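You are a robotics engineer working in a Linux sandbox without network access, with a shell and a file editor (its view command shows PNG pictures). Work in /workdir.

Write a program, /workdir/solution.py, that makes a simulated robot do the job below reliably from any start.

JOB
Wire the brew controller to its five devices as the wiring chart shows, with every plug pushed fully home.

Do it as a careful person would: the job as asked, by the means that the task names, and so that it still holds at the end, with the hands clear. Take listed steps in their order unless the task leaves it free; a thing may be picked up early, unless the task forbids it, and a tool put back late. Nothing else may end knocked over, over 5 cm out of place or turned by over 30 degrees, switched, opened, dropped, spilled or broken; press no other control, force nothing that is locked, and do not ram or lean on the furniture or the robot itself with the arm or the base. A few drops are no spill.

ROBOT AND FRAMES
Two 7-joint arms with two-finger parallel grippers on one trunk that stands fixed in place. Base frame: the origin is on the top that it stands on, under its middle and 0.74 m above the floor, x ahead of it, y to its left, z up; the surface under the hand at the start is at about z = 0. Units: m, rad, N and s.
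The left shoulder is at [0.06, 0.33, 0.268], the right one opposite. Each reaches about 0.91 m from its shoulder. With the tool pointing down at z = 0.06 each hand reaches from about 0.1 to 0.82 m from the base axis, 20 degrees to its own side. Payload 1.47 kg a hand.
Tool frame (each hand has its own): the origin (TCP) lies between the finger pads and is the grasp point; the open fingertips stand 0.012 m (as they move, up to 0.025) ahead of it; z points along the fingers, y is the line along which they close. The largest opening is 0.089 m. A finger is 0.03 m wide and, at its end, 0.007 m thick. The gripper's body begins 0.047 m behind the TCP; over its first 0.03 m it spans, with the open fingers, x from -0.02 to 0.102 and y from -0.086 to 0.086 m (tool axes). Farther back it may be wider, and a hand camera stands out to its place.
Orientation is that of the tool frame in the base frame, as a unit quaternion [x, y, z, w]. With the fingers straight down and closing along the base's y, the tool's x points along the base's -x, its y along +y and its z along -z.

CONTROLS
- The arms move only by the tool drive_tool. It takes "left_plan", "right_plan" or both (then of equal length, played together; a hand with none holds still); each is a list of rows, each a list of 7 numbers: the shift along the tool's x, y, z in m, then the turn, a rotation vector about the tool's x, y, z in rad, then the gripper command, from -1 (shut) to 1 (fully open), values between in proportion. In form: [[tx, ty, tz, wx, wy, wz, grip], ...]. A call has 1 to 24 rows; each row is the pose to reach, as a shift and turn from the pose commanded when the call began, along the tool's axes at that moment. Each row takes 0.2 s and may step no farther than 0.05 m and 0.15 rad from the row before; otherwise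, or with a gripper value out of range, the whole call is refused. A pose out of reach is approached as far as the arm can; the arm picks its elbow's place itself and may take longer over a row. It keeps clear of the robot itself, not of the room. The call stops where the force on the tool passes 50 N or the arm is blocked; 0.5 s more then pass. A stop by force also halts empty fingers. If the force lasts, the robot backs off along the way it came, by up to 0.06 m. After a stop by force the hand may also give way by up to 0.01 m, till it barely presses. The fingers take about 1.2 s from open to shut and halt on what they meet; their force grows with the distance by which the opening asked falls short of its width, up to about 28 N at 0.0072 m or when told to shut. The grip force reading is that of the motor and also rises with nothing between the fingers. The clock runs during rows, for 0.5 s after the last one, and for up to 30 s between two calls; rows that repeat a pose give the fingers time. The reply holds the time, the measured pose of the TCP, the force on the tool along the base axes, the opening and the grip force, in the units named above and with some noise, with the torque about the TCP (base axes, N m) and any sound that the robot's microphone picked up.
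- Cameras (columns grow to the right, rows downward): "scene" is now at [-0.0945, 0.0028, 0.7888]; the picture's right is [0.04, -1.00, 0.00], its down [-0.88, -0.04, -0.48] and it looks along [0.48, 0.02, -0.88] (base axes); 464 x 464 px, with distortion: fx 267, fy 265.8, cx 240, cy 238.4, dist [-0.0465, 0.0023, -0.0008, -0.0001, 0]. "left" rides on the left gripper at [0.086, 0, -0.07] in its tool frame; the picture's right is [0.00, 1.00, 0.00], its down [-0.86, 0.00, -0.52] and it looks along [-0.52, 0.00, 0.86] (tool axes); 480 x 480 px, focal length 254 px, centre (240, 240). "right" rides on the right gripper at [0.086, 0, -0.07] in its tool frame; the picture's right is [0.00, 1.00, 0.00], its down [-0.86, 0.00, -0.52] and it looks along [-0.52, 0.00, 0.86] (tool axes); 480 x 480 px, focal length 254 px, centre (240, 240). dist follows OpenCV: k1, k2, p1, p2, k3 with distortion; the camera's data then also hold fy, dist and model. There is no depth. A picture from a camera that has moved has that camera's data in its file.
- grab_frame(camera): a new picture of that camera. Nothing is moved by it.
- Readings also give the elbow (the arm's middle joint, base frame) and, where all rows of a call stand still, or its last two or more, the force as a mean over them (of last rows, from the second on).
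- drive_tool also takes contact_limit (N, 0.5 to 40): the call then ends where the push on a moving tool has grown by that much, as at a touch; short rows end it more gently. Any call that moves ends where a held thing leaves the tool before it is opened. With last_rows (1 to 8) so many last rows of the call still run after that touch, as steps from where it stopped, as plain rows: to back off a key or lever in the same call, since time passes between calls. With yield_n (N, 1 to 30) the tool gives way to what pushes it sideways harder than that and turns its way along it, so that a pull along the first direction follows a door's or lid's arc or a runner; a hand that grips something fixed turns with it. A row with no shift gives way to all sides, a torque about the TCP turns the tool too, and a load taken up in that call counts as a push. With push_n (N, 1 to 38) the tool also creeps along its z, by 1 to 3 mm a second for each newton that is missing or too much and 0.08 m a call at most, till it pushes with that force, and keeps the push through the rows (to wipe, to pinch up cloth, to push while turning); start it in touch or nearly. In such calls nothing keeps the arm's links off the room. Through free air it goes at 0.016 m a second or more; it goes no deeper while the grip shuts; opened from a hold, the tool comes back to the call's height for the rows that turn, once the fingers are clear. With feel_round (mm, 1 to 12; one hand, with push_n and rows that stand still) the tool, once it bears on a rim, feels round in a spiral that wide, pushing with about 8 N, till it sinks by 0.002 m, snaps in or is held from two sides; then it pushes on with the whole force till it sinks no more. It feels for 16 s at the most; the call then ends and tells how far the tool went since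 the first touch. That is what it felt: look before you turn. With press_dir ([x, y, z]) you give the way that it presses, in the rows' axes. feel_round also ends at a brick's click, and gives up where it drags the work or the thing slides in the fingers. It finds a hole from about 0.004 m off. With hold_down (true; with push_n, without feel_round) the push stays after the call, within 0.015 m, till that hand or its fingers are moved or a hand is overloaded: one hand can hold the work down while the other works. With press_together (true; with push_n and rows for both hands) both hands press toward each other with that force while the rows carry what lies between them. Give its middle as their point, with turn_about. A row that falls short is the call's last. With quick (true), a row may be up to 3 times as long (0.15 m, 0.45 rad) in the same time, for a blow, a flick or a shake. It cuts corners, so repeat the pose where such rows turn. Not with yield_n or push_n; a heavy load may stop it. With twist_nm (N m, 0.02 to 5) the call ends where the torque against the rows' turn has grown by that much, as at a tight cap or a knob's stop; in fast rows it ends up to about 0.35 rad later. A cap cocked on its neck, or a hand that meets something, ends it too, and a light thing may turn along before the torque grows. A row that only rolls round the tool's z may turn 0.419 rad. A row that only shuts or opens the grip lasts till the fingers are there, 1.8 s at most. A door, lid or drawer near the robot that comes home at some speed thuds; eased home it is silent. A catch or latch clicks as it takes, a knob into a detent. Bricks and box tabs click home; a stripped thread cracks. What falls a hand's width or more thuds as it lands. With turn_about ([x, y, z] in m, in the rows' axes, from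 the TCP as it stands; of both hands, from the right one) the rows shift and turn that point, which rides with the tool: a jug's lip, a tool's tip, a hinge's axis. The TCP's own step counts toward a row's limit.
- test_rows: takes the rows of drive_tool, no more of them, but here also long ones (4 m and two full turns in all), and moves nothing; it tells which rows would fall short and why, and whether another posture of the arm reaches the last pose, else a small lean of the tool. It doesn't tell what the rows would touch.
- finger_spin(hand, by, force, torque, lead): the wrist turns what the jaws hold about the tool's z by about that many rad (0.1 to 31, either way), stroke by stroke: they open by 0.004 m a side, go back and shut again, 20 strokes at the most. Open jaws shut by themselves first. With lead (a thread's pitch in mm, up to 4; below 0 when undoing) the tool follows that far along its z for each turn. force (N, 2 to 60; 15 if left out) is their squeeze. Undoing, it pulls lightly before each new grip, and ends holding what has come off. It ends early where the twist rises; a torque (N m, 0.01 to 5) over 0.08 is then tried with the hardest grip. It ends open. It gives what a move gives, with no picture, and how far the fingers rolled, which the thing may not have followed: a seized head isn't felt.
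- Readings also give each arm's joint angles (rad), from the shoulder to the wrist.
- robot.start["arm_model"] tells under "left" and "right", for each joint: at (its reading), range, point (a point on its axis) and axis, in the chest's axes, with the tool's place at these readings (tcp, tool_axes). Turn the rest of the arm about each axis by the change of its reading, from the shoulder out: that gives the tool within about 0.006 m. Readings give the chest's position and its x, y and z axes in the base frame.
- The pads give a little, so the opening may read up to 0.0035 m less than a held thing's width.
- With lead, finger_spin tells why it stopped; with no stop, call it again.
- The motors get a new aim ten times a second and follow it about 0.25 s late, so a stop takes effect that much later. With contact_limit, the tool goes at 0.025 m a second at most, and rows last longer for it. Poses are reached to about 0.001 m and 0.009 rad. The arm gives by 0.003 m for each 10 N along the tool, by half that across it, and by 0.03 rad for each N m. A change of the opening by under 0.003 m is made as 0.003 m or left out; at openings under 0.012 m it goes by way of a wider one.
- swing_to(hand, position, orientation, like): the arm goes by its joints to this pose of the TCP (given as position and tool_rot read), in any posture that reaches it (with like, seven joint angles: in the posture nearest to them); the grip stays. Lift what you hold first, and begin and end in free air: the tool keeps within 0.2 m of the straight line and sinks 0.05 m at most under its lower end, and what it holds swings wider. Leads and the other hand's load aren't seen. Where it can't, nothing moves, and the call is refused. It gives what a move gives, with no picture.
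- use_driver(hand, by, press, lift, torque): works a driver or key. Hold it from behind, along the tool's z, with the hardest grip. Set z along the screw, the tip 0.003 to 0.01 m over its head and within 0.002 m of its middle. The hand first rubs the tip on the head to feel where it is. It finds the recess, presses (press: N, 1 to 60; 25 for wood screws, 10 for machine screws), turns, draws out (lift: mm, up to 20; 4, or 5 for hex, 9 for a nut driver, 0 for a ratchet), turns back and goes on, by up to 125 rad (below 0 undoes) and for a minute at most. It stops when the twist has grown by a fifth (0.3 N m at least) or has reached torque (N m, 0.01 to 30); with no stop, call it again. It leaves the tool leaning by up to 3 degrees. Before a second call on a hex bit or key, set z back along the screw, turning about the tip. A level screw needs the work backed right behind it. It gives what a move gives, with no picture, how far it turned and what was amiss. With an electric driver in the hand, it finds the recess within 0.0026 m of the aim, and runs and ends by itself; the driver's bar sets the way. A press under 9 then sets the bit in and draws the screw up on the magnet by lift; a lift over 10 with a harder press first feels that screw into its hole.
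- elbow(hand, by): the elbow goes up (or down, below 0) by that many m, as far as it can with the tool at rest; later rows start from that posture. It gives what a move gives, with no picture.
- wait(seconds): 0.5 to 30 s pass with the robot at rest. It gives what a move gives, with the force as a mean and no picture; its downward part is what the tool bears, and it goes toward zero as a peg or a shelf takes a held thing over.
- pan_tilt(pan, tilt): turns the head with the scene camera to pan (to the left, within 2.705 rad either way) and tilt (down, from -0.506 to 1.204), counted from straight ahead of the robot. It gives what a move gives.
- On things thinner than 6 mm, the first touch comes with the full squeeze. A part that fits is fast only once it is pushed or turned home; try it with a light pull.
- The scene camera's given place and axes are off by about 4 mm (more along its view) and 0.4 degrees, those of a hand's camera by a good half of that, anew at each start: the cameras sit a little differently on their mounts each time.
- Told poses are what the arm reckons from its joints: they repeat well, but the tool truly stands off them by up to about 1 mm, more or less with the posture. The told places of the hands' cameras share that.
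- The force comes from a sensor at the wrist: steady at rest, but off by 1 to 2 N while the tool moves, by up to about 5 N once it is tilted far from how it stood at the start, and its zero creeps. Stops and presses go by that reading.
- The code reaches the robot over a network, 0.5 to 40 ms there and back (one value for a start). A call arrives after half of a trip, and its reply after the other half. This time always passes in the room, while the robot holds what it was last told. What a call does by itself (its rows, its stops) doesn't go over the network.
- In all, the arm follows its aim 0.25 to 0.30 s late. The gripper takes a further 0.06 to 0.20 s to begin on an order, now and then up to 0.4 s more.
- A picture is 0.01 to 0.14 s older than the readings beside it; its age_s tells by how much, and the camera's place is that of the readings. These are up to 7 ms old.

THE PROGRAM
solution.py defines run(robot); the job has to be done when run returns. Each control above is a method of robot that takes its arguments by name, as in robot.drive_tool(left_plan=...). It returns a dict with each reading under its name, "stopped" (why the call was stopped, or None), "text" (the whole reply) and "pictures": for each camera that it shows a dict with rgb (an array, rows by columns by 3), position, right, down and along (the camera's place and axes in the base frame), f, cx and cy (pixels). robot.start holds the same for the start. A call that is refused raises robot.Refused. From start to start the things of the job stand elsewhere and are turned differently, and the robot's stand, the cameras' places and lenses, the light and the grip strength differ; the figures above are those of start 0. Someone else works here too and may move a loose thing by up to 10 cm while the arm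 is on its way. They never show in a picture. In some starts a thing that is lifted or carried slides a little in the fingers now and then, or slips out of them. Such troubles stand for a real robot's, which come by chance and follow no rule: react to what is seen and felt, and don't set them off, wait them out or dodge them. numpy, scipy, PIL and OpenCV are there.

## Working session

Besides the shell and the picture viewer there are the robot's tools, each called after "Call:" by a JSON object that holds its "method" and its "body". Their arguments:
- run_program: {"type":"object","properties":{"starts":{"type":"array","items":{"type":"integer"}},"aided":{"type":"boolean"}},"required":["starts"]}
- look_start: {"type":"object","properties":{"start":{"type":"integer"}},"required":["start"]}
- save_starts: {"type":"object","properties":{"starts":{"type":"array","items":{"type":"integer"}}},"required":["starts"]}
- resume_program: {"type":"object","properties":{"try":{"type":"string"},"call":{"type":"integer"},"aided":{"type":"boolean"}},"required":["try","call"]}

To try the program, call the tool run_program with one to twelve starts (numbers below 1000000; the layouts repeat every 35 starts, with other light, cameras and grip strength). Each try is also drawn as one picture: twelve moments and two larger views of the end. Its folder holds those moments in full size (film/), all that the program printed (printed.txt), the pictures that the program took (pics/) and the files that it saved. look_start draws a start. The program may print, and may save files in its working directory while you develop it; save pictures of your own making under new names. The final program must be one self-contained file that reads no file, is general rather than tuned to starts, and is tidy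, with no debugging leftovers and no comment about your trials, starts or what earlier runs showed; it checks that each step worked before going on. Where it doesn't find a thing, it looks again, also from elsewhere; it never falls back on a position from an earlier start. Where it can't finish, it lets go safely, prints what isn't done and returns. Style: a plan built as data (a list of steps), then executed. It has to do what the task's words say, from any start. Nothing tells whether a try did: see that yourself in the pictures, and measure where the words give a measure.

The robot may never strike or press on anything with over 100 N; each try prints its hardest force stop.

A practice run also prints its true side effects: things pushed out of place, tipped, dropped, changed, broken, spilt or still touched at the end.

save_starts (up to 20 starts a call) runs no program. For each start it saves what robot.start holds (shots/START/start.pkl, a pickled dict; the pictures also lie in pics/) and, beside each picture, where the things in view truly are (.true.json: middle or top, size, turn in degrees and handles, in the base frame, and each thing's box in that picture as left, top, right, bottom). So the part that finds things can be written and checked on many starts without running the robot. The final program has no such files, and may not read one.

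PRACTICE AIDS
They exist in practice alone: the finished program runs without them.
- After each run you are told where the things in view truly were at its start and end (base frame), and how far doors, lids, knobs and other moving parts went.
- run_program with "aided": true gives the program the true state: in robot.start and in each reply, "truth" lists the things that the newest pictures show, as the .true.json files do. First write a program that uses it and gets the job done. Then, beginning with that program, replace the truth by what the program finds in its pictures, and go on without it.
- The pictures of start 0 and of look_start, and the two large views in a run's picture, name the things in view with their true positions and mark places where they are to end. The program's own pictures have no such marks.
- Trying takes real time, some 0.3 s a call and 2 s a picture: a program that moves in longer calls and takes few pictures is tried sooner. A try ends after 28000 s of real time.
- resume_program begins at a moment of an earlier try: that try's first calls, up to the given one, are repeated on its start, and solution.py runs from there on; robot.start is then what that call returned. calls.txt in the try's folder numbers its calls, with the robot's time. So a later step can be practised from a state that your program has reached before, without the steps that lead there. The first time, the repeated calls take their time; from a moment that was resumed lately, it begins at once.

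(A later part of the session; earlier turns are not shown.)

```bash
cd /workdir && cat parts/05*.py parts/70*.py
```

```text
# ---------------------------------------------------------------- the things of the job
# Lengths are in metres. The board's frame stands on the table below the middle of the controller's face,
# with x into the face and y to the left.

# The wiring chart: each lead with its two sockets, the left one first.
WIRING = {
    "red": ("HEATER", "controller HEAT"),
    "black": ("BATTERY", "controller POWER"),
    "yellow": ("controller TEMP", "TEMP"),
    "blue": ("controller pH", "pH"),
    "white": ("controller FAN", "FAN"),
}
# Each socket's place along the board, and the kind of plug that it takes.
SOCKETS = {
    "BATTERY": (0.290, "barrel"), "HEATER": (0.178, "barrel"),
    "controller HEAT": (0.074, "barrel"), "controller POWER": (0.037, "barrel"),
    "controller TEMP": (0.0, "jack"), "controller pH": (-0.037, "jack"), "controller FAN": (-0.074, "usb"),
    "FAN": (-0.152, "usb"), "TEMP": (-0.232, "jack"), "pH": (-0.302, "jack"),
}
SOCKET_Z = 0.0415


@dataclass(frozen=True)
class Kind:
    """A kind of plug: the body's width, the metal tip's length and width, the socket's hole."""
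    width: float
    tip: float
    tip_width: float
    hole: tuple
    flat: bool = False


KINDS = {
    "barrel": Kind(0.013, 0.011, 0.0055, (0.0063, 0.0063)),
    "jack": Kind(0.013, 0.015, 0.0035, (0.0044, 0.0044)),
    "usb": Kind(0.017, 0.011, 0.012, (0.0135, 0.0056), flat=True),
}


def kind_of(colour):
    return KINDS[SOCKETS[WIRING[colour][0]][1]]


BODY, NECK, CORD_LENGTH = 0.025, 0.010, 0.41
PLUG_Z, NECK_WIDTH, CORD_WIDTH = 0.0065, 0.007, 0.005
# How far a lying plug's nose dips, by the height of its cord just behind the neck.
NOSE_DIP = ([0.0085, 0.009, 0.026, 0.037, 0.05], [0.0, 0.07, 0.38, 0.58, 0.8])

# What the hands keep off, in the board's frame: x from, x to, y from, y to, top.
WALL_Y, BELLS_Y, BELL_WIDTH = -0.555, 0.372, 0.02
PLATE = (0.0, 0.11, -0.34, 0.335, 0.073)
FIXTURES = [
    PLATE,
    (0.018, 0.038, -0.24, -0.224, 0.135),  # the TEMP probe
    (0.018, 0.038, -0.31, -0.294, 0.14),   # the pH probe
    (0.11, 0.5, -0.6, 0.6, 0.09),          # the chart, which leans back
    (0.16, 0.5, -0.6, 0.6, 0.3),
    (-0.5, -0.045, BELLS_Y, 0.5, 0.04),    # bells and lids
    (-0.5, 0.5, 0.5, 1.0, 0.3),            # taller things beside them
    (-1.0, 1.0, -1.0, WALL_Y, 2.0),
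]
# The height that a swinging hand keeps, over the board's x.
SKYLINE = ([-0.02, 0.02, 0.07, 0.1, 0.24, 0.25], [0.07, 0.17, 0.17, 0.3, 0.3, 2.0])

# ---------------------------------------------------------------- the robot

WIDEST, FINGERTIP = 0.089, 0.0254
FINGER_ROW = 258  # a hand's picture shows no finger above this row
HAND_CORNERS = [(0, 0.05, -0.02), (0, -0.05, -0.02), (-0.11, 0, 0.05), (0.02, 0.086, 0.047), (0.02, -0.086, 0.047)]
# Undersides of the hand above its fingers: x from, x to, half width, height over the TCP.
HAND_PARTS = [(-0.008, 0.008, 0.045, 0.02), (-0.008, 0.008, 0.063, 0.033), (-0.03, 0.025, 0.054, 0.048),
              (-0.113, -0.03, 0.025, 0.065), (-0.037, 0.037, 0.054, 0.08), (0.03, 0.057, 0.025, 0.08)]
REST = {"left": [-0.35, -0.45, 0.1, 2.0, 0.05, 1.6, -2.6], "right": [-0.15, -0.45, 0.2, 2.0, 0.1, 1.6, -2.6]}
RAISED = [0.1, -0.4, 0.5, 2.1]
SHOULDER, FOLDED = (0.06, 0.33), 0.228  # an arm is folded right up when its hand is this near its shoulder
FARTHEST_ACROSS = 0.165  # a hand that goes farther past the robot's middle meets the other, resting hand

# Where the TCP is when the fingers have a plug's body or neck, from the body's front, and what speaks against each.
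GRIPS = {-0.020: 0.0, -0.026: 0.15, -0.032: 0.4, -0.0425: 0.8}
# How much wider than a thing the fingers come down round it.
PLAYS = {0.011: 0.0, 0.006: 0.2}
# Where the fingers may come down, from the hold: they sweep raised cords aside, or comb low ones off the plug.
ENTRIES = {(0.0, 0.0, 0.0): 0.0,
           **{(0.0, y, 0.013): 0.25 + 12 * abs(y) for y in (-0.034, -0.022, -0.012, 0.012, 0.022, 0.034)},
           **{(x, 0.0, 0.013): 0.3 + 12 * abs(x) for x in (-0.04, -0.02, 0.02, 0.04)},
           **{(x, 0.0, 0.0): 0.9 + 15 * abs(x) for x in (-0.03, -0.015, 0.015, 0.03)}}
CARRY_Z, SWING_Z, CLEAR_Z = 0.09, 0.18, 0.27
FIRM_PUSH, HARDEST_PUSH = 18.0, 38.0
LEAST_BODY, LEAST_NECK = 0.0117, 0.0058  # fingers that close farther than this hold something thinner
MOST_CREEP = 0.0012  # a seated plug that has come out by more is pushed again
MOST_TRIES, MOST_PULLS = 20, 2


# ---------------------------------------------------------------- doing the job

# Places along the board and turns of the hand from which the sockets' holes are looked at.
HOLE_VIEWS = [("left", 0.23, 0.2), ("left", 0.04, -0.35), ("left", 0.04, 0.45),
              ("right", -0.23, -0.3), ("right", -0.04, 0.3), ("right", -0.04, -0.45)]
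# Places from which the table is looked over, and those that are added in turn while something isn't found.
SURVEY = [(-0.03, y, 0.24) for y in (0.25, 0.0, -0.25)]
SEARCHES = [[], [(-0.02, y, 0.19) for y in (0.32, 0.13, -0.13, -0.32)],
            [(-0.13, y, 0.24) for y in (0.3, 0.1, -0.1, -0.3)]]


@dataclass
class Move:
    """How an arm gets to a hold, and where it lays the plug down; with no place, the plug goes into its socket."""
    arm: Arm
    route: list
    hold: Hold
    way_out: list
    place: Pose
    clutter: Clutter


def way_down(hold, place):
    """A slanting way down, which lays the plug out ahead of the hold."""
    ahead = np.interp(hold.back, (0, 0.08, 0.16), (0, 0.08, 0))
    return [lifted(place.level.shifted(ahead * hold.plug.pose.level.rot[:, 0])), place]


def way_in(socket, front):
    """The hand's poses above the socket, before it and with the plug home; `front` is the plug in the hand."""
    tip = KINDS[SOCKETS[socket][1]].tip
    above, before, home = [placed(x, SOCKETS[socket][0], SOCKET_Z) @ front.inverse()
                           for x in (-tip - 0.024, -tip - 0.009, 0.0)]
    return [above.shifted(0.03 * UP), before, home]


def in_hand(hand, plug):
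    """Where the fingers have a plug once they have closed on it and so brought it into line."""
    x, _, z = hand.local(plug.p)
    return placed(x, 0, z, 0, plug.pitch - hand.pitch)


class Bench:
    """The two arms, the plan, and what is known of the board."""

    def __init__(self, robot, plan):
        self.robot, self.plan = robot, plan
        self.arms = {side: Arm(robot, side) for side in ("left", "right")}
        self.busy = "left"
        self.board, self.latest = None, None
        self.mirages = []

    @property
    def seated(self):
        return [step.socket for step in self.plan if step.state != LOOSE]

    # ---- looking

    def use(self, side):
        """An arm to work with, once the other is out of its way."""
        self.arms["right" if side == "left" else "left"].retire(self.board)
        self.busy = side
        self.arms[side].rise(self.board)
        return self.arms[side]

    def view_from(self, pose, sides):
        """A picture by the first of the arms that can bring its hand to a pose."""
        for side in sides:
            route = self.arms[side].best_route([self.board @ pose], self.board)[1]
            if route:
                arm = self.use(side)
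                arm.follow(route)
                arm.drive([arm.pose])
                return arm.look()
        raise Setback("no arm can look from there")

    def view_down(self, place, side=None):
        """A picture of the table from a place, by the given arm or the busy one unless the other is much nearer."""
        y = self.board.at(place)[1] + (0.13 if (side or self.busy) == "left" else -0.13)
        return self.view_from(placed(*place, 0, -0.25), ("left", "right") if y > 0 else ("right", "left"))

    def find_sockets(self):
        """Finds the board roughly, from farther off if need be, and then exactly by its sockets' holes."""
        views = [View(picture) for picture in self.robot.start["pictures"].values()]
        for pan in (None, 0.0, 0.35, -0.35):
            if pan is not None:
                for arm in self.arms.values():
                    arm.retire(self.board)
                self.robot.pan_tilt(pan=pan, tilt=0.95)
                views.append(View(self.robot.grab_frame(camera="scene")["pictures"]["scene"]))
            self.board, match = find_board(views)
            if match < 0.45:
                continue
            self.robot.tag = 'holes'  # DEV
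            close = [self.view_from(placed(0, y, 0, yaw) @ placed(-0.045, 0, 0.115, 0, 0.3), [side])
                     for side, y, yaw in HOLE_VIEWS]
            self.board, mounts, holes = fit_board(close, self.board)
            say('board', match, self.board.p, self.board.yaw, len(holes))  # DEV
            if all(sum(side == seer for seer, _ in holes) >= 4 for side in self.arms):
                for side, arm in self.arms.items():
                    arm.mount = mounts[side]
                return
        raise Setback("the sockets are not to be found")

    def take_stock(self, places):
        """Looks the table and the sockets over, and brings each step up to date."""
        self.robot.tag = 'survey'  # DEV
        places = sorted(places, key=lambda place: place[1], reverse=self.busy == "left")
        views = {place: self.view_down(place, "left") for place in places}
        sights = [Sight(views[place], self.board, SOCKET_Z) for place in SURVEY]
        for step in self.plan:
            self.check_seat(step, sights)
            step.compare(portrait(sights, self.board, step.socket))
        self.match_plugs([Sight(view, self.board) for view in views.values()])

    def check_seat(self, step, sights):
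        """Compares a step's socket with what is known of it; a second look decides where the two differ."""
        def seen(sights):
            plug = plug_at(sights, step.colour, step.socket)
            if plug is None:
                return LOOSE, None
            if step is self.latest and step.pulls < MOST_PULLS and pinches(plug):
                return PINCHING, plug
            return HOME if step.state == HOME and -plug.pose.p[0] < step.leeway else HALF_IN, plug

        if not step.offered:
            return
        state, step.plug = seen(sights)
        if state != step.state:
            self.robot.tag = 'seat'  # DEV
            say('  doubt', self.robot.n, step.socket, step.state, '->', state, step.plug and (step.plug.pose.p[0], step.plug.score))  # DEV
            place = (-0.02, np.clip(SOCKETS[step.socket][0], -0.28, 0.28), 0.19)
            step.state, step.plug = seen([Sight(self.view_down(place), self.board, SOCKET_Z)])
            say('  again', step.state, step.plug and (step.plug.pose.p[0], step.plug.score))  # DEV
        if step.state == LOOSE:
            step.fall_back()

    def loose_plugs(self, sights, colour):
        return loose_plugs(sights, colour, [socket for socket in WIRING[colour] if socket in self.seated])

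    def match_plugs(self, sights):
        """Gives each open step the loose plug on its socket's side; a hooked cord is freed by its left plug."""
        for colour in WIRING:
            steps = [step for step in self.plan if step.colour == colour and step.state == LOOSE]
            plugs = self.loose_plugs(sights, colour) if steps else []
            plugs.sort(key=lambda plug: sum(m.colour == colour and m.apart(plug) < 0.008 for m in self.mirages))
            plugs = sorted(plugs[:len(steps)], key=lambda plug: -plug.middle[1])
            for step, plug, hook in zip(steps, plugs + [None, None], [hook_of(plugs), None]):
                step.plug, step.hook = plug, hook

    def inspect(self, step):
        """Measures how a step's plug lies, from both sides and, after a miss, from farther back as well."""
        self.robot.tag = 'side ' + step.colour  # DEV
        (x, y, _), across = step.plug.middle, step.plug.pose.level.rot[:, 1] * (0.05, 0.11, 0)
        across *= np.sign(across[1] + 1e-9) * (1 if self.busy == "left" else -1)
        centre = np.array([min(x + 0.04, -abs(across[0])), np.clip(y, -0.28, 0.28), 0.19])
        places = [centre + across, centre - across] + [(max(x - 0.06, -0.13), centre[1], 0.24)] * (step.misses > 0)
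        sights = [Sight(self.view_down(place), self.board) for place in places]
        plugs = [measure(sights, plug) for plug in self.loose_plugs(sights, step.colour)
                 if plug.apart(step.plug) < 0.02]
        plugs = [plug for plug in plugs if plug.score > 0.42]
        if not plugs:
            self.mirages.append(step.plug)
            raise Setback("the plug is not where it was seen")
        step.plug = max(plugs, key=lambda plug: plug.score - 20 * plug.apart(step.plug))
        return sights

    # ---- choosing

    def choose(self, step, sights):
        """The best way on for a step: straight into the socket, or to a free place first."""
        clutter, options = Clutter(sights, step.plug), []
        for hold in holds_of(step.plug, cord_course(sights, step.plug)):
            failures = sum(hold.entrance.distance(hand)[0] < 0.01 for hand in step.failed_holds)
            cost = hold.cost + 5 * clutter.mess(hold) + 1.5 * failures
            options.append((cost + 2 + 0.6 * step.shifts, hold, True))
            if hold.firm:
                options.append((cost, hold, False))
        best, least, tried = None, np.inf, []
        for cost, hold, shift in sorted(options, key=lambda option: option[0]):
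            if cost + 0.7 > least:
                break
            folded = fold_room(self.board.at([hold.hand.p, hold.entrance.p])).min() < 0
            sort = shift, hold.backwards, round(hold.hand.yaw, 1), folded
            rooms = (hand_room(pose, hold.opening, self.seated) for pose in (hold.hand, hold.entrance))
            if sort in tried or min(rooms) < 0.002:
                continue
            way_out, freed = hold.way_out(clutter.covers(hold), self.board, self.seated)
            if not (shift or freed):
                continue
            tried.append(sort)
            way_out += way_over(hold.hand, step.hook) if step.hook else []
            place = free_place(clutter, hold, step.shift_wanted(), self.board, self.seated) if shift else None
            way = [hold.lookout.at_height(max(hold.lookout.p[2], SWING_Z)), hold.entrance, hold.hand, *way_out,
                   *(way_down(hold, place) if shift else way_in(step.socket, in_hand(hold.hand, step.plug.pose)))]
            for arm in self.arms.values():
                strain, route = arm.best_route([self.board @ pose for pose in way], self.board)
                if cost + strain < least:
                    best, least = Move(arm, route, hold, way_out, place, clutter), cost + strain
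        if best is None:
            raise Setback("no hand can get at the plug")
        dev_choice(self, best, least)  # DEV
        return best

    def approach(self, step):
        """Brings a hand over the plug, and settles on a move by what its camera sees from there."""
        sights = self.inspect(step)
        move = self.choose(step, sights)
        for last in (False, False, True):
            arm, aim = self.use(move.arm.side), move.hold
            arm.follow(move.route)
            arm.opening = aim.opening
            arm.move(self.board @ aim.lookout)
            arm.fingers(aim.opening)
            self.robot.tag = 'close ' + step.colour  # DEV
            sight = Sight(arm.look(), self.board)
            if aim.back < 0.1 and sight.sees(step.plug.middle):
                fit, score = settle([sight], step.colour, step.plug.fit)
                if score < 0.25 or np.linalg.norm((fit - step.plug.fit)[:3]) > 0.006:
                    step.failed_holds.append(aim.entrance)
                    raise Setback("the plug is no longer where it was seen")
            if last:
                return move
            sights.append(sight)
            step.plug = measure(sights, step.plug)
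            dev_error(self, step.plug)  # DEV
            move = self.choose(step, sights)
            far, angle = aim.hand.distance(move.hold.hand)
            if move.arm is arm and far < 0.03 and angle < 0.5 and move.route[-1][5] * arm.joints[5] > 0:
                return move

    # ---- handling

    def grasp(self, arm, hold):
        """Closes the fingers on a hold; tells where the plug's front sits in the hand."""
        self.robot.tag = 'take'  # DEV
        arm.opening, arm.heard = hold.opening, []
        arm.move(self.board @ hold.entrance.at_height(CARRY_Z + 0.02), within=0.001)
        arm.fingers(hold.opening)
        for pose in (hold.entrance, hold.hand.at_height(hold.entrance.p[2]), hold.hand):
            if arm.pose.distance(self.board @ pose)[0] > 0.002 and arm.glide(self.board @ pose, 0.04, contact_limit=4):
                arm.drive([arm.pose.shifted(0.001 * UP)])
                break
        hand, plug = self.board.inverse() @ arm.pose, hold.plug.pose
        if hand.distance(hold.hand)[0] > 0.005:
            raise Setback("the fingers can't get down round the lead")
        arm.fingers(0)
        say('  gap', arm.gap, hold.hand.local(hand.p))  # DEV
        on_body = LEAST_BODY < arm.gap < 0.019
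        if not (0.002 < arm.gap < 0.0105 if hold.back else on_body or LEAST_NECK < arm.gap < 0.0085):
            raise Setback("the fingers don't hold the lead as they should")
        if on_body and abs(plug.p[2] - PLUG_Z) < 0.001 and not kind_of(hold.plug.colour).flat:
            plug = plug.at_height(arm.gap / 2)
        front = in_hand(hand, plug)
        if not on_body:
            front.p[0] = max(front.p[0], -min(GRIPS))
        return front

    def tip_over(self, arm, hold, sideways):
        """Lets go of a flat plug that stands on its edge, and pushes its top over with a fingertip."""
        self.robot.tag = 'tip'  # DEV
        arm.fingers(kind_of(hold.plug.colour).width + max(PLAYS))
        start = arm.pose.shifted(0.007 * UP)
        if arm.creep(start, 4):
            arm.creep(start.shifted(start.level.rot @ (0, 0.026 * sideways, 0.006)), 4)

    def draw_out(self, move):
        """Lifts a held lead; where another cord holds the fingers back, they give way to it and go up."""
        arm = move.arm
        drawn = arm.creep(self.board @ move.way_out[0], 4)
        if not (drawn and arm.creep(self.board @ move.way_out[1], 4)):
            arm.give_way(self.board)
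            arm.rise(self.board, CARRY_Z, attempts=3)
        if not drawn and not move.place and move.clutter.covers(move.hold):
            raise Setback("another cord may still lie on the plug")
        if not all(arm.creep(self.board @ pose) for pose in move.way_out[2:]):
            raise Setback("the cord doesn't come up from behind the bells")

    def lay_down(self, arm, hold, place):
        self.robot.tag = 'lay'  # DEV
        above, below = way_down(hold, place)
        if not arm.creep(self.board @ Pose(above.p, place.rot)):
            below = lifted(self.board.inverse() @ arm.pose).at_height(place.p[2])
        arm.creep(self.board @ below.shifted(0.002 * UP), 4)

    def insert(self, arm, step, front):
        """Brings the held plug into its socket and pushes until it has snapped in and goes no deeper."""
        def depth():
            return mouth.local(arm.pose.at(tip.p))[0]

        kind, mouth = kind_of(step.colour), socket_pose(self.board, step.socket)
        tip = front @ placed(kind.tip, 0, 0)
        above, before, home = [self.board @ pose for pose in way_in(step.socket, front)]
        self.robot.tag = 'carry'  # DEV
        if not (arm.creep(above, 7 + 2 * min(step.misses, 2)) and arm.creep(before)):
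            raise Setback("something holds the lead back")
        if abs(arm.gap - arm.closed_on) > 0.001:
            raise Setback("the plug has slipped in the fingers")
        step.offered = True
        arm.move(before, 0.05, within=0.0003)
        self.robot.tag = 'ready ' + step.colour; arm.look(); self.robot.tag = 'push'  # DEV
        zero = arm.force, arm.torque
        arm.glide(home, 0.012, contact_limit=3)
        dev_state(arm, mouth, tip, zero, 'touch')  # DEV
        if arm.holding and depth() < kind.tip - 0.007:
            arm.drive([arm.pose] * 3, feel_round=4, push_n=8, press_dir=[-1, 0, 0])
            dev_state(arm, mouth, tip, zero, 'felt')  # DEV
        if not (arm.holding and depth() > 0.002 and self.push(arm, mouth, tip, zero)):
            arm.glide(arm.pose.shifted(before.p - home.p), 0.03, contact_limit=35)
            raise Setback("the plug doesn't go home")
        step.state, step.clicked = HOME, True

    @staticmethod
    def push(arm, mouth, tip, zero):
        """Pushes on, giving way sideways and to a plug that sits tilted; tells whether the plug snapped in."""
        def load():
            force, torque = (arm.force - zero[0]) @ mouth.rot, (arm.torque - zero[1]) @ mouth.rot
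            return force, torque + np.cross(mouth.local(arm.pose.p) - (0.003, 0, 0), force)

        pivot, snapped = tip @ placed(-0.008, 0, 0), False
        tilt = (arm.pose @ tip).pitch
        tilt *= abs(tilt) > 0.07
        for _ in range(20):
            start, (force, moment) = mouth.local(arm.pose.at(pivot.p)), load()
            if abs(moment[1]) > 0.1 and not snapped:
                tilt = np.clip(tilt - np.copysign(0.04, moment[1]), tip.pitch - 0.16, min(tip.pitch + 0.55, 0.32))
            aim = start + (0.002, *np.clip(0.00015 * force[1:], -0.001, 0.001))
            arm.drive([mouth @ placed(*aim, 0, tilt) @ pivot.inverse()])
            depth, push = mouth.local(arm.pose.at(pivot.p))[0], -load()[0][0]
            snapped = any("snap" in sound for sound in arm.heard)
            if push > HARDEST_PUSH or (snapped and push > FIRM_PUSH and depth - start[0] < 0.0004):
                break
            if arm.gap < LEAST_NECK or mouth.local(arm.pose.p)[0] > -0.016 or depth > 0.018:
                break
        dev_state(arm, mouth, tip, zero, 'pushed')  # DEV
        for _ in range(4):
            if np.linalg.norm(arm.force - zero[0]) > 2.5:
                arm.drive([arm.pose.shifted(0.00022 * (arm.force - zero[0]))])
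        return snapped

    def pull_out(self, arm, hold):
        """Draws a held plug out of its socket and lowers it to the table."""
        outside = hold.hand @ placed(-0.05, 0, 0)
        if not arm.glide(self.board @ outside, 0.03, contact_limit=35):
            arm.glide(self.board @ outside.at_height(FINGERTIP + 0.004), 0.06, contact_limit=4)

    def mend(self, step):
        """Pushes home a plug that stands out of its socket. One that pinches a cord or won't snap in comes out."""
        kind, mouth = kind_of(step.colour), socket_pose(self.board, step.socket)
        hold = Hold(step.plug, step.plug.pose @ placed(max(GRIPS), 0, FINGERTIP - 0.004), kind.width, max(PLAYS), 0)
        way = [self.board @ pose for pose in (hold.hand.at_height(SWING_Z), hold.hand)]
        routes = {side: arm.best_route(way, self.board) for side, arm in self.arms.items()}
        arm = self.use(min(routes, key=lambda side: routes[side][0]))
        arm.follow(arm.best_route(way, self.board)[1])
        try:
            tip = self.grasp(arm, hold) @ placed(kind.tip, 0, 0)
            if step.state == PINCHING:
                step.pulls += 1
                self.pull_out(arm, hold)
                raise Setback("it has pinched another cord")
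            snapped = self.push(arm, mouth, tip, (arm.force, arm.torque))
            if not snapped and not step.clicked:
                self.pull_out(arm, hold)
                raise Setback("the plug doesn't go home")
            step.state, step.clicked = HOME, True
            if not snapped:
                step.leeway += 0.0015
        except Setback:
            if arm.opening == 0 and not arm.holding:
                step.fall_back()
            raise
        finally:
            self.let_go(arm, hold)

    def let_go(self, arm, hold):
        self.robot.tag = 'letgo'  # DEV
        held = arm.gap if arm.holding else 0.0
        arm.fingers(max(held, hold.width if hold.back else kind_of(hold.plug.colour).width) + 0.009)
        arm.rise(self.board, CLEAR_Z)

    def fetch(self, step):
        """Takes a loose plug to its socket, or to a free place if it can't be held well enough for that."""
        move = self.approach(step)
        arm, hold, kind = move.arm, move.hold, kind_of(step.colour)
        try:
            front = self.grasp(arm, hold)
            if not move.place and kind.flat and arm.gap < LEAST_BODY:
                raise Setback("the fingers have missed the plug's body")
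            if not move.place and kind.flat and arm.gap < kind.width - 0.002:
                step.topples += 1
                self.tip_over(arm, hold, (-1) ** step.topples)
                raise Setback("it stood on its edge")
            self.draw_out(move)
            if move.place:
                self.lay_down(arm, hold, move.place)
                step.shifts += 1
            else:
                self.insert(arm, step, front)
        except Setback:
            step.failed_holds.append(hold.entrance)
            if arm.holding and arm.pose.p[2] > hold.hand.p[2] + 0.012:
                arm.glide(self.board @ lifted(self.board.inverse() @ arm.pose), 0.08, contact_limit=8)
                self.lay_down(arm, hold, free_place(move.clutter, hold, np.zeros(3), self.board, self.seated))
            raise
        finally:
            self.let_go(arm, hold)

    # ---- following the plan

    def next_step(self):
        """The step to work on now, or None where no open step's plug is in sight."""
        steps = [step for step in self.plan if step.state != HOME and step.plug and step.tries < MOST_TRIES]
        return next(iter([step for step in steps if step.state != LOOSE] or easiest_order(steps)), None)

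    def attempt(self, step):
        """One try at a step. A plug that has just been laid down comes next; one that keeps failing has to wait."""
        say('==', self.robot.n, step.colour, step.socket, step.plug.pose.p[:2], round(step.plug.pose.yaw, 2), 'HALF' * (step.state == HALF_IN), 'unseen', [s.socket for s in self.plan if not s.plug])  # DEV
        self.latest = step
        try:
            (self.fetch if step.state == LOOSE else self.mend)(step)
            step.urgency = 4 - step.shifts
            say('SEATED', self.robot.n, self.seated)  # DEV
        except Setback as setback:
            print(f"The {step.colour} plug for {step.socket} needs another try: {setback}.")
            step.urgency = 4 - 2 * (step.misses + 1) ** 2
        step.tries += 1

    def work(self):
        """Goes on until the pictures show every plug home, or nothing more can be done."""
        fruitless = 0
        while fruitless < 2 * len(SEARCHES):
            try:
                self.take_stock(SURVEY + SEARCHES[fruitless % len(SEARCHES)])
            except Setback as setback:
                print(f"Looking again: {setback}.")
                fruitless += 1
                continue
            if all(step.state == HOME for step in self.plan):
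                say('seat', self.robot.n, *[(s.socket, round(float(s.plug.pose.p[0]), 4), round(float(s.plug.score), 2)) for s in self.plan])  # DEV
                return
            step = self.next_step()
            fruitless = 0 if step else fruitless + 1
            if step:
                self.attempt(step)

    def stand_back(self):
        for arm in self.arms.values():
            try:
                arm.retire(self.board)
            except Setback as setback:
                print(f"The {arm.side} arm stays where it is: {setback}.")


def run(robot):
    plan = [Step(colour, socket) for colour, sockets in WIRING.items() for socket in sockets]
    bench = Bench(robot, plan)
    try:
        bench.find_sockets()
        bench.work()
    except (Setback, robot.Refused) as setback:
        print(f"Stopping: {setback}.")
    bench.stand_back()
    undone = [f"Not done: the {step.colour} lead is {step.state} {step.socket}." for step in plan if step.state != HOME]
    print("\n".join(undone) or "All ten plugs are home.")
```

Call:
{"method": "resume_program", "body": {"try": "034_start168", "call": 603}}

```text
start 168: the program ran to its end; ended at 2345 s after 789 calls; force stops 0; side effects: none; picture: runs/036_start168/film.png
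truly, at the start (base frame, m): red lead middle [0.246, 0.343, 0.003]; red plug middle [0.375, 0.312, 0.007], turned -118.0 degrees; red plug middle [0.343, 0.252, 0.007], turned -118.0 degrees; black lead middle [0.331, 0.212, 0.003]; black plug middle [0.467, 0.214, 0.007], turned -110.0 degrees; black plug middle [0.444, 0.151, 0.007], turned -110.0 degrees; blue lead middle [0.349, 0.03, 0.003]; blue plug middle [0.48, 0.066, 0.007], turned -89.0 degrees; blue plug middle [0.48, -0.002, 0.007], turned -89.0 degrees; white lead middle [0.24, -0.001, 0.004]; white plug middle [0.365, 0.047, 0.007], turned -82.0 degrees; white plug middle [0.371, -0.021, 0.007], turned -84.0 degrees; yellow lead middle [0.296, -0.177, 0.003]; yellow plug middle [0.396, -0.086, 0.007], turned -63.0 degrees; yellow plug middle [0.427, -0.147, 0.007], turned -63.0 degrees; airlock bell middle [0.445, 0.435, 0.019], turned -90.0 degrees
truly, at the end (base frame, m): red lead middle [0.376, 0.173, 0.02]; red plug middle [0.502, 0.228, 0.042], turned -90.0 degrees; red plug middle [0.502, 0.124, 0.042], turned -90.0 degrees; black lead middle [0.391, 0.208, 0.02]; black plug middle [0.501, 0.34, 0.042], turned -90.0 degrees; black plug middle [0.502, 0.087, 0.042], turned -90.0 degrees; blue lead middle [0.392, -0.117, 0.02]; blue plug middle [0.504, 0.013, 0.042], turned -90.0 degrees; blue plug middle [0.504, -0.252, 0.042], turned -91.0 degrees; white lead middle [0.379, -0.045, 0.018]; white plug middle [0.501, -0.024, 0.042], turned -90.0 degrees; white plug middle [0.501, -0.102, 0.043], turned -90.0 degrees; yellow lead middle [0.387, -0.069, 0.02]; yellow plug middle [0.504, 0.05, 0.042], turned -90.0 degrees; yellow plug middle [0.504, -0.182, 0.042], turned -90.0 degrees;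 airlock bell middle [0.355, 0.435, 0.019], turned -90.0 degrees
The white plug for FAN needs another try: it stood on its edge.
The white plug for FAN needs another try: it stood on its edge.
The white plug for FAN needs another try: it stood on its edge.
The white plug for FAN needs another try: it stood on its edge.
The white plug for FAN needs another try: it stood on its edge.
The white plug for FAN needs another try: the fingers don't hold the lead as they should.
The white plug for FAN needs another try: it found no way there; nothing moved.
The white plug for FAN needs another try: the fingers can't get down round the lead.
The white plug for FAN needs another try: the fingers don't hold the lead as they should.
The white plug for FAN needs another try: the fingers can't get down round the lead.
The white plug for FAN needs another try: it stood on its edge.
The white plug for FAN needs another try: the fingers don't hold the lead as they should.
The white plug for FAN needs another try: the fingers don't hold the lead as they should.
The white plug for FAN needs another try: the fingers can't get down round the lead.
The white plug for FAN needs another try: the fingers don't hold the lead as they should.
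The white plug for FAN needs another try: the fingers can't get down round the lead.
All ten plugs are home.
```

```bash
cd /workdir && ls runs | tail -5 && ls runs/036_start168 && cut -c1-220 runs/036_start168/dev.txt | head -150
```

```text
034_start165
034_start168
034_start170
034_start174
036_start168
calls.txt
dev.txt
film
film.png
log.pkl
pics
printed.txt
solution.py
== 11 white FAN [-0.1213, -0.1438] 1.09  unseen []
  choose 17 left cost 0.48 mess 0.00 grip -0.022    pitch -0.11 to None
  choose 23 left cost 0.33 mess 0.00 grip -0.023    pitch -0.13 to None
  gap 0.0133 [0.0001, 0.0001, -0.0006]
PRINT The white plug for FAN needs another try: it stood on its edge.
== 43 white FAN [-0.0971, -0.1629] 0.71  unseen []
  choose 52 left cost 0.63 mess 0.00 grip -0.023    pitch -0.17 to None
  choose 58 left cost 0.48 mess 0.00 grip -0.024    pitch -0.23 to None
  gap 0.0127 [-0.0008, 0.0002, -0.0007]
PRINT The white plug for FAN needs another try: it stood on its edge.
== 78 white FAN [-0.1098, -0.1524] 0.68  unseen []
  choose 87 left cost 0.89 mess 0.00 grip -0.022  (0.0, 0.012, 0.013)  pitch -0.12 to None
  choose 93 left cost 0.74 mess 0.00 grip -0.023  (0.0, -0.012, 0.013)  pitch -0.16 to None
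  gap 0.0127 [0.0003, 0.0002, -0.0006]
PRINT The white plug for FAN needs another try: it stood on its edge.
== 115 white FAN [-0.0971, -0.1775] 0.47  unseen []
  choose 135 left cost 2.06 mess 0.03 grip -0.024  (0.015, 0.0, 0.0)  pitch -0.21 to None
  choose 140 left cost 1.93 mess 0.03 grip -0.024  (0.015, 0.0, 0.0)  pitch -0.24 to None
  gap 0.0127 [0.0, 0.0, 0.0005]
PRINT The white plug for FAN needs another try: it stood on its edge.
== 162 white FAN [-0.1053, -0.1652] 0.44  unseen []
  choose 182 left cost 0.74 mess 0.03 grip -0.023    pitch -0.17 to None
  choose 188 left cost 0.58 mess 0.02 grip -0.024    pitch -0.22 to None
  gap 0.0133 [-0.0001, 0.0003, 0.0]
PRINT The white plug for FAN needs another try: it stood on its edge.
== 208 white FAN [-0.0933, -0.1791] 0.03  unseen []
  choose 228 right cost 1.07 mess 0.08 grip -0.024 tight   pitch -0.56 to None
  choose 232 right cost 1.05 mess 0.08 grip -0.024 tight   pitch -0.61 to None
  gap 0.0212 [0.0006, -0.0003, 0.0002]
PRINT The white plug for FAN needs another try: the fingers don't hold the lead as they should.
== 249 white FAN [-0.0932, -0.1781] 0.03  unseen []
PRINT The white plug for FAN needs another try: it found no way there; nothing moved.
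== 275 white FAN [-0.0925, -0.179] -0.0  unseen []
  choose 293 right cost 1.39 mess 0.05 grip -0.024  (0.0, 0.022, 0.013)  pitch -0.57 to None
  choose 297 right cost 1.34 mess 0.04 grip -0.024  (0.0, 0.022, 0.013)  pitch -0.56 to None
PRINT The white plug for FAN needs another try: the fingers can't get down round the lead.
== 322 white FAN [-0.0921, -0.1771] -0.08  unseen []
  choose 340 right cost 1.22 mess 0.02 grip -0.024  (0.02, 0.0, 0.013)  pitch -0.56 to None
  choose 344 right cost 1.20 mess 0.02 grip -0.024  (0.02, 0.0, 0.013)  pitch -0.56 to None
  gap 0.0208 [-0.0004, -0.0001, -0.0001]
PRINT The white plug for FAN needs another try: the fingers don't hold the lead as they should.
== 371 white FAN [-0.0928, -0.1776] -0.09  unseen []
  choose 388 right cost 1.37 mess 0.02 grip -0.024  (0.0, 0.034, 0.013)  pitch -0.57 to None
  choose 392 right cost 1.35 mess 0.02 grip -0.024  (0.0, 0.034, 0.013)  pitch -0.56 to None
PRINT The white plug for FAN needs another try: the fingers can't get down round the lead.
== 418 white FAN [-0.0978, -0.188] 0.4  unseen []
  choose 439 right cost 2.33 mess 0.07 grip -0.024  (0.03, 0.0, 0.0)  pitch -0.28 to None
  choose 443 right cost 2.27 mess 0.06 grip -0.024  (0.03, 0.0, 0.0)  pitch -0.28 to None
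  gap 0.0133 [-0.0, -0.0003, 0.0003]
PRINT The white plug for FAN needs another try: it stood on its edge.
== 473 white FAN [-0.0982, -0.1658] 0.29  unseen []
  choose 493 left cost 1.10 mess 0.00 grip -0.024  (0.02, 0.0, 0.013)  pitch -0.53 to None
  choose 500 left cost 1.01 mess 0.00 grip -0.024  (0.02, 0.0, 0.013)  pitch -0.53 to None
  gap 0.0192 [0.0002, 0.0004, -0.0005]
PRINT The white plug for FAN needs another try: the fingers don't hold the lead as they should.
== 519 white FAN [-0.0985, -0.1661] 0.28  unseen []
  choose 540 left cost 1.11 mess 0.00 grip -0.024  (-0.02, 0.0, 0.013)  pitch -0.53 to None
  choose 547 left cost 1.02 mess 0.00 grip -0.024  (-0.02, 0.0, 0.013)  pitch -0.53 to None
  gap 0.0192 [0.0001, 0.0001, 0.0004]
PRINT The white plug for FAN needs another try: the fingers don't hold the lead as they should.
== 566 white FAN [-0.0983, -0.167] 0.27  unseen []
  choose 587 left cost 1.25 mess 0.00 grip -0.024  (0.0, 0.034, 0.013)  pitch -0.56 to None
  choose 594 left cost 1.15 mess 0.00 grip -0.024  (0.0, 0.034, 0.013)  pitch -0.52 to None
PRINT The white plug for FAN needs another try: the fingers can't get down round the lead.
== 612 white FAN [-0.096, -0.171] -0.2  unseen []
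  choose 632 right cost 1.42 mess 0.00 grip -0.024  (0.04, 0.0, 0.013)  pitch -0.56 to None
  choose 636 right cost 1.39 mess 0.00 grip -0.024  (0.04, 0.0, 0.013)  pitch -0.55 to None
  gap 0.0204 [0.0003, -0.0001, 0.0]
PRINT The white plug for FAN needs another try: the fingers don't hold the lead as they should.
== 665 white FAN [-0.0954, -0.1716] -0.23  unseen []
  choose 682 right cost 1.54 mess 0.01 grip -0.034  (0.0, 0.022, 0.013)  pitch -0.56 to None
  choose 686 right cost 1.52 mess 0.01 grip -0.034  (0.0, 0.022, 0.013)  pitch -0.55 to None
PRINT The white plug for FAN needs another try: the fingers can't get down round the lead.
== 713 white FAN [-0.0935, -0.1699] -0.36  unseen []
  choose 730 right cost 1.36 mess 0.00 grip -0.024  (-0.04, 0.0, 0.013)  pitch -0.49 to None
  choose 734 right cost 1.32 mess 0.00 grip -0.024  (-0.04, 0.0, 0.013)  pitch -0.47 to None
  gap 0.0168 [-0.0003, 0.0003, 0.0001]
   touch [1.0, -0.5, -0.3] [-0.1, -0.0, 0.1] [-0.5, 0.4, 0.0] 
   felt [3.1, -0.1, 2.3] [-1.2, 1.2, -0.6] [-1.4, -0.8, 0.0] 
   pushed [9.8, 0.2, 1.8] [-0.2, 0.2, 0.1] [-26.8, -1.2, 0.9] ['heard: snap']
SEATED 768 ['HEATER', 'controller HEAT', 'BATTERY', 'controller POWER', 'controller TEMP', 'TEMP', 'controller pH', 'pH', 'controller FAN', 'FAN']
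seat 786 ('HEATER', -0.0005, 0.87) ('controller HEAT', 0.0005, 0.83) ('BATTERY', -0.0005, 0.73) ('controller POWER', -0.0005, 0.62) ('controller TEMP', 0.0035, 0.71) ('TEMP', 0.0035, 0.74) ('controller pH', -0.0005, 0.83
PRINT All ten plugs are home.
```

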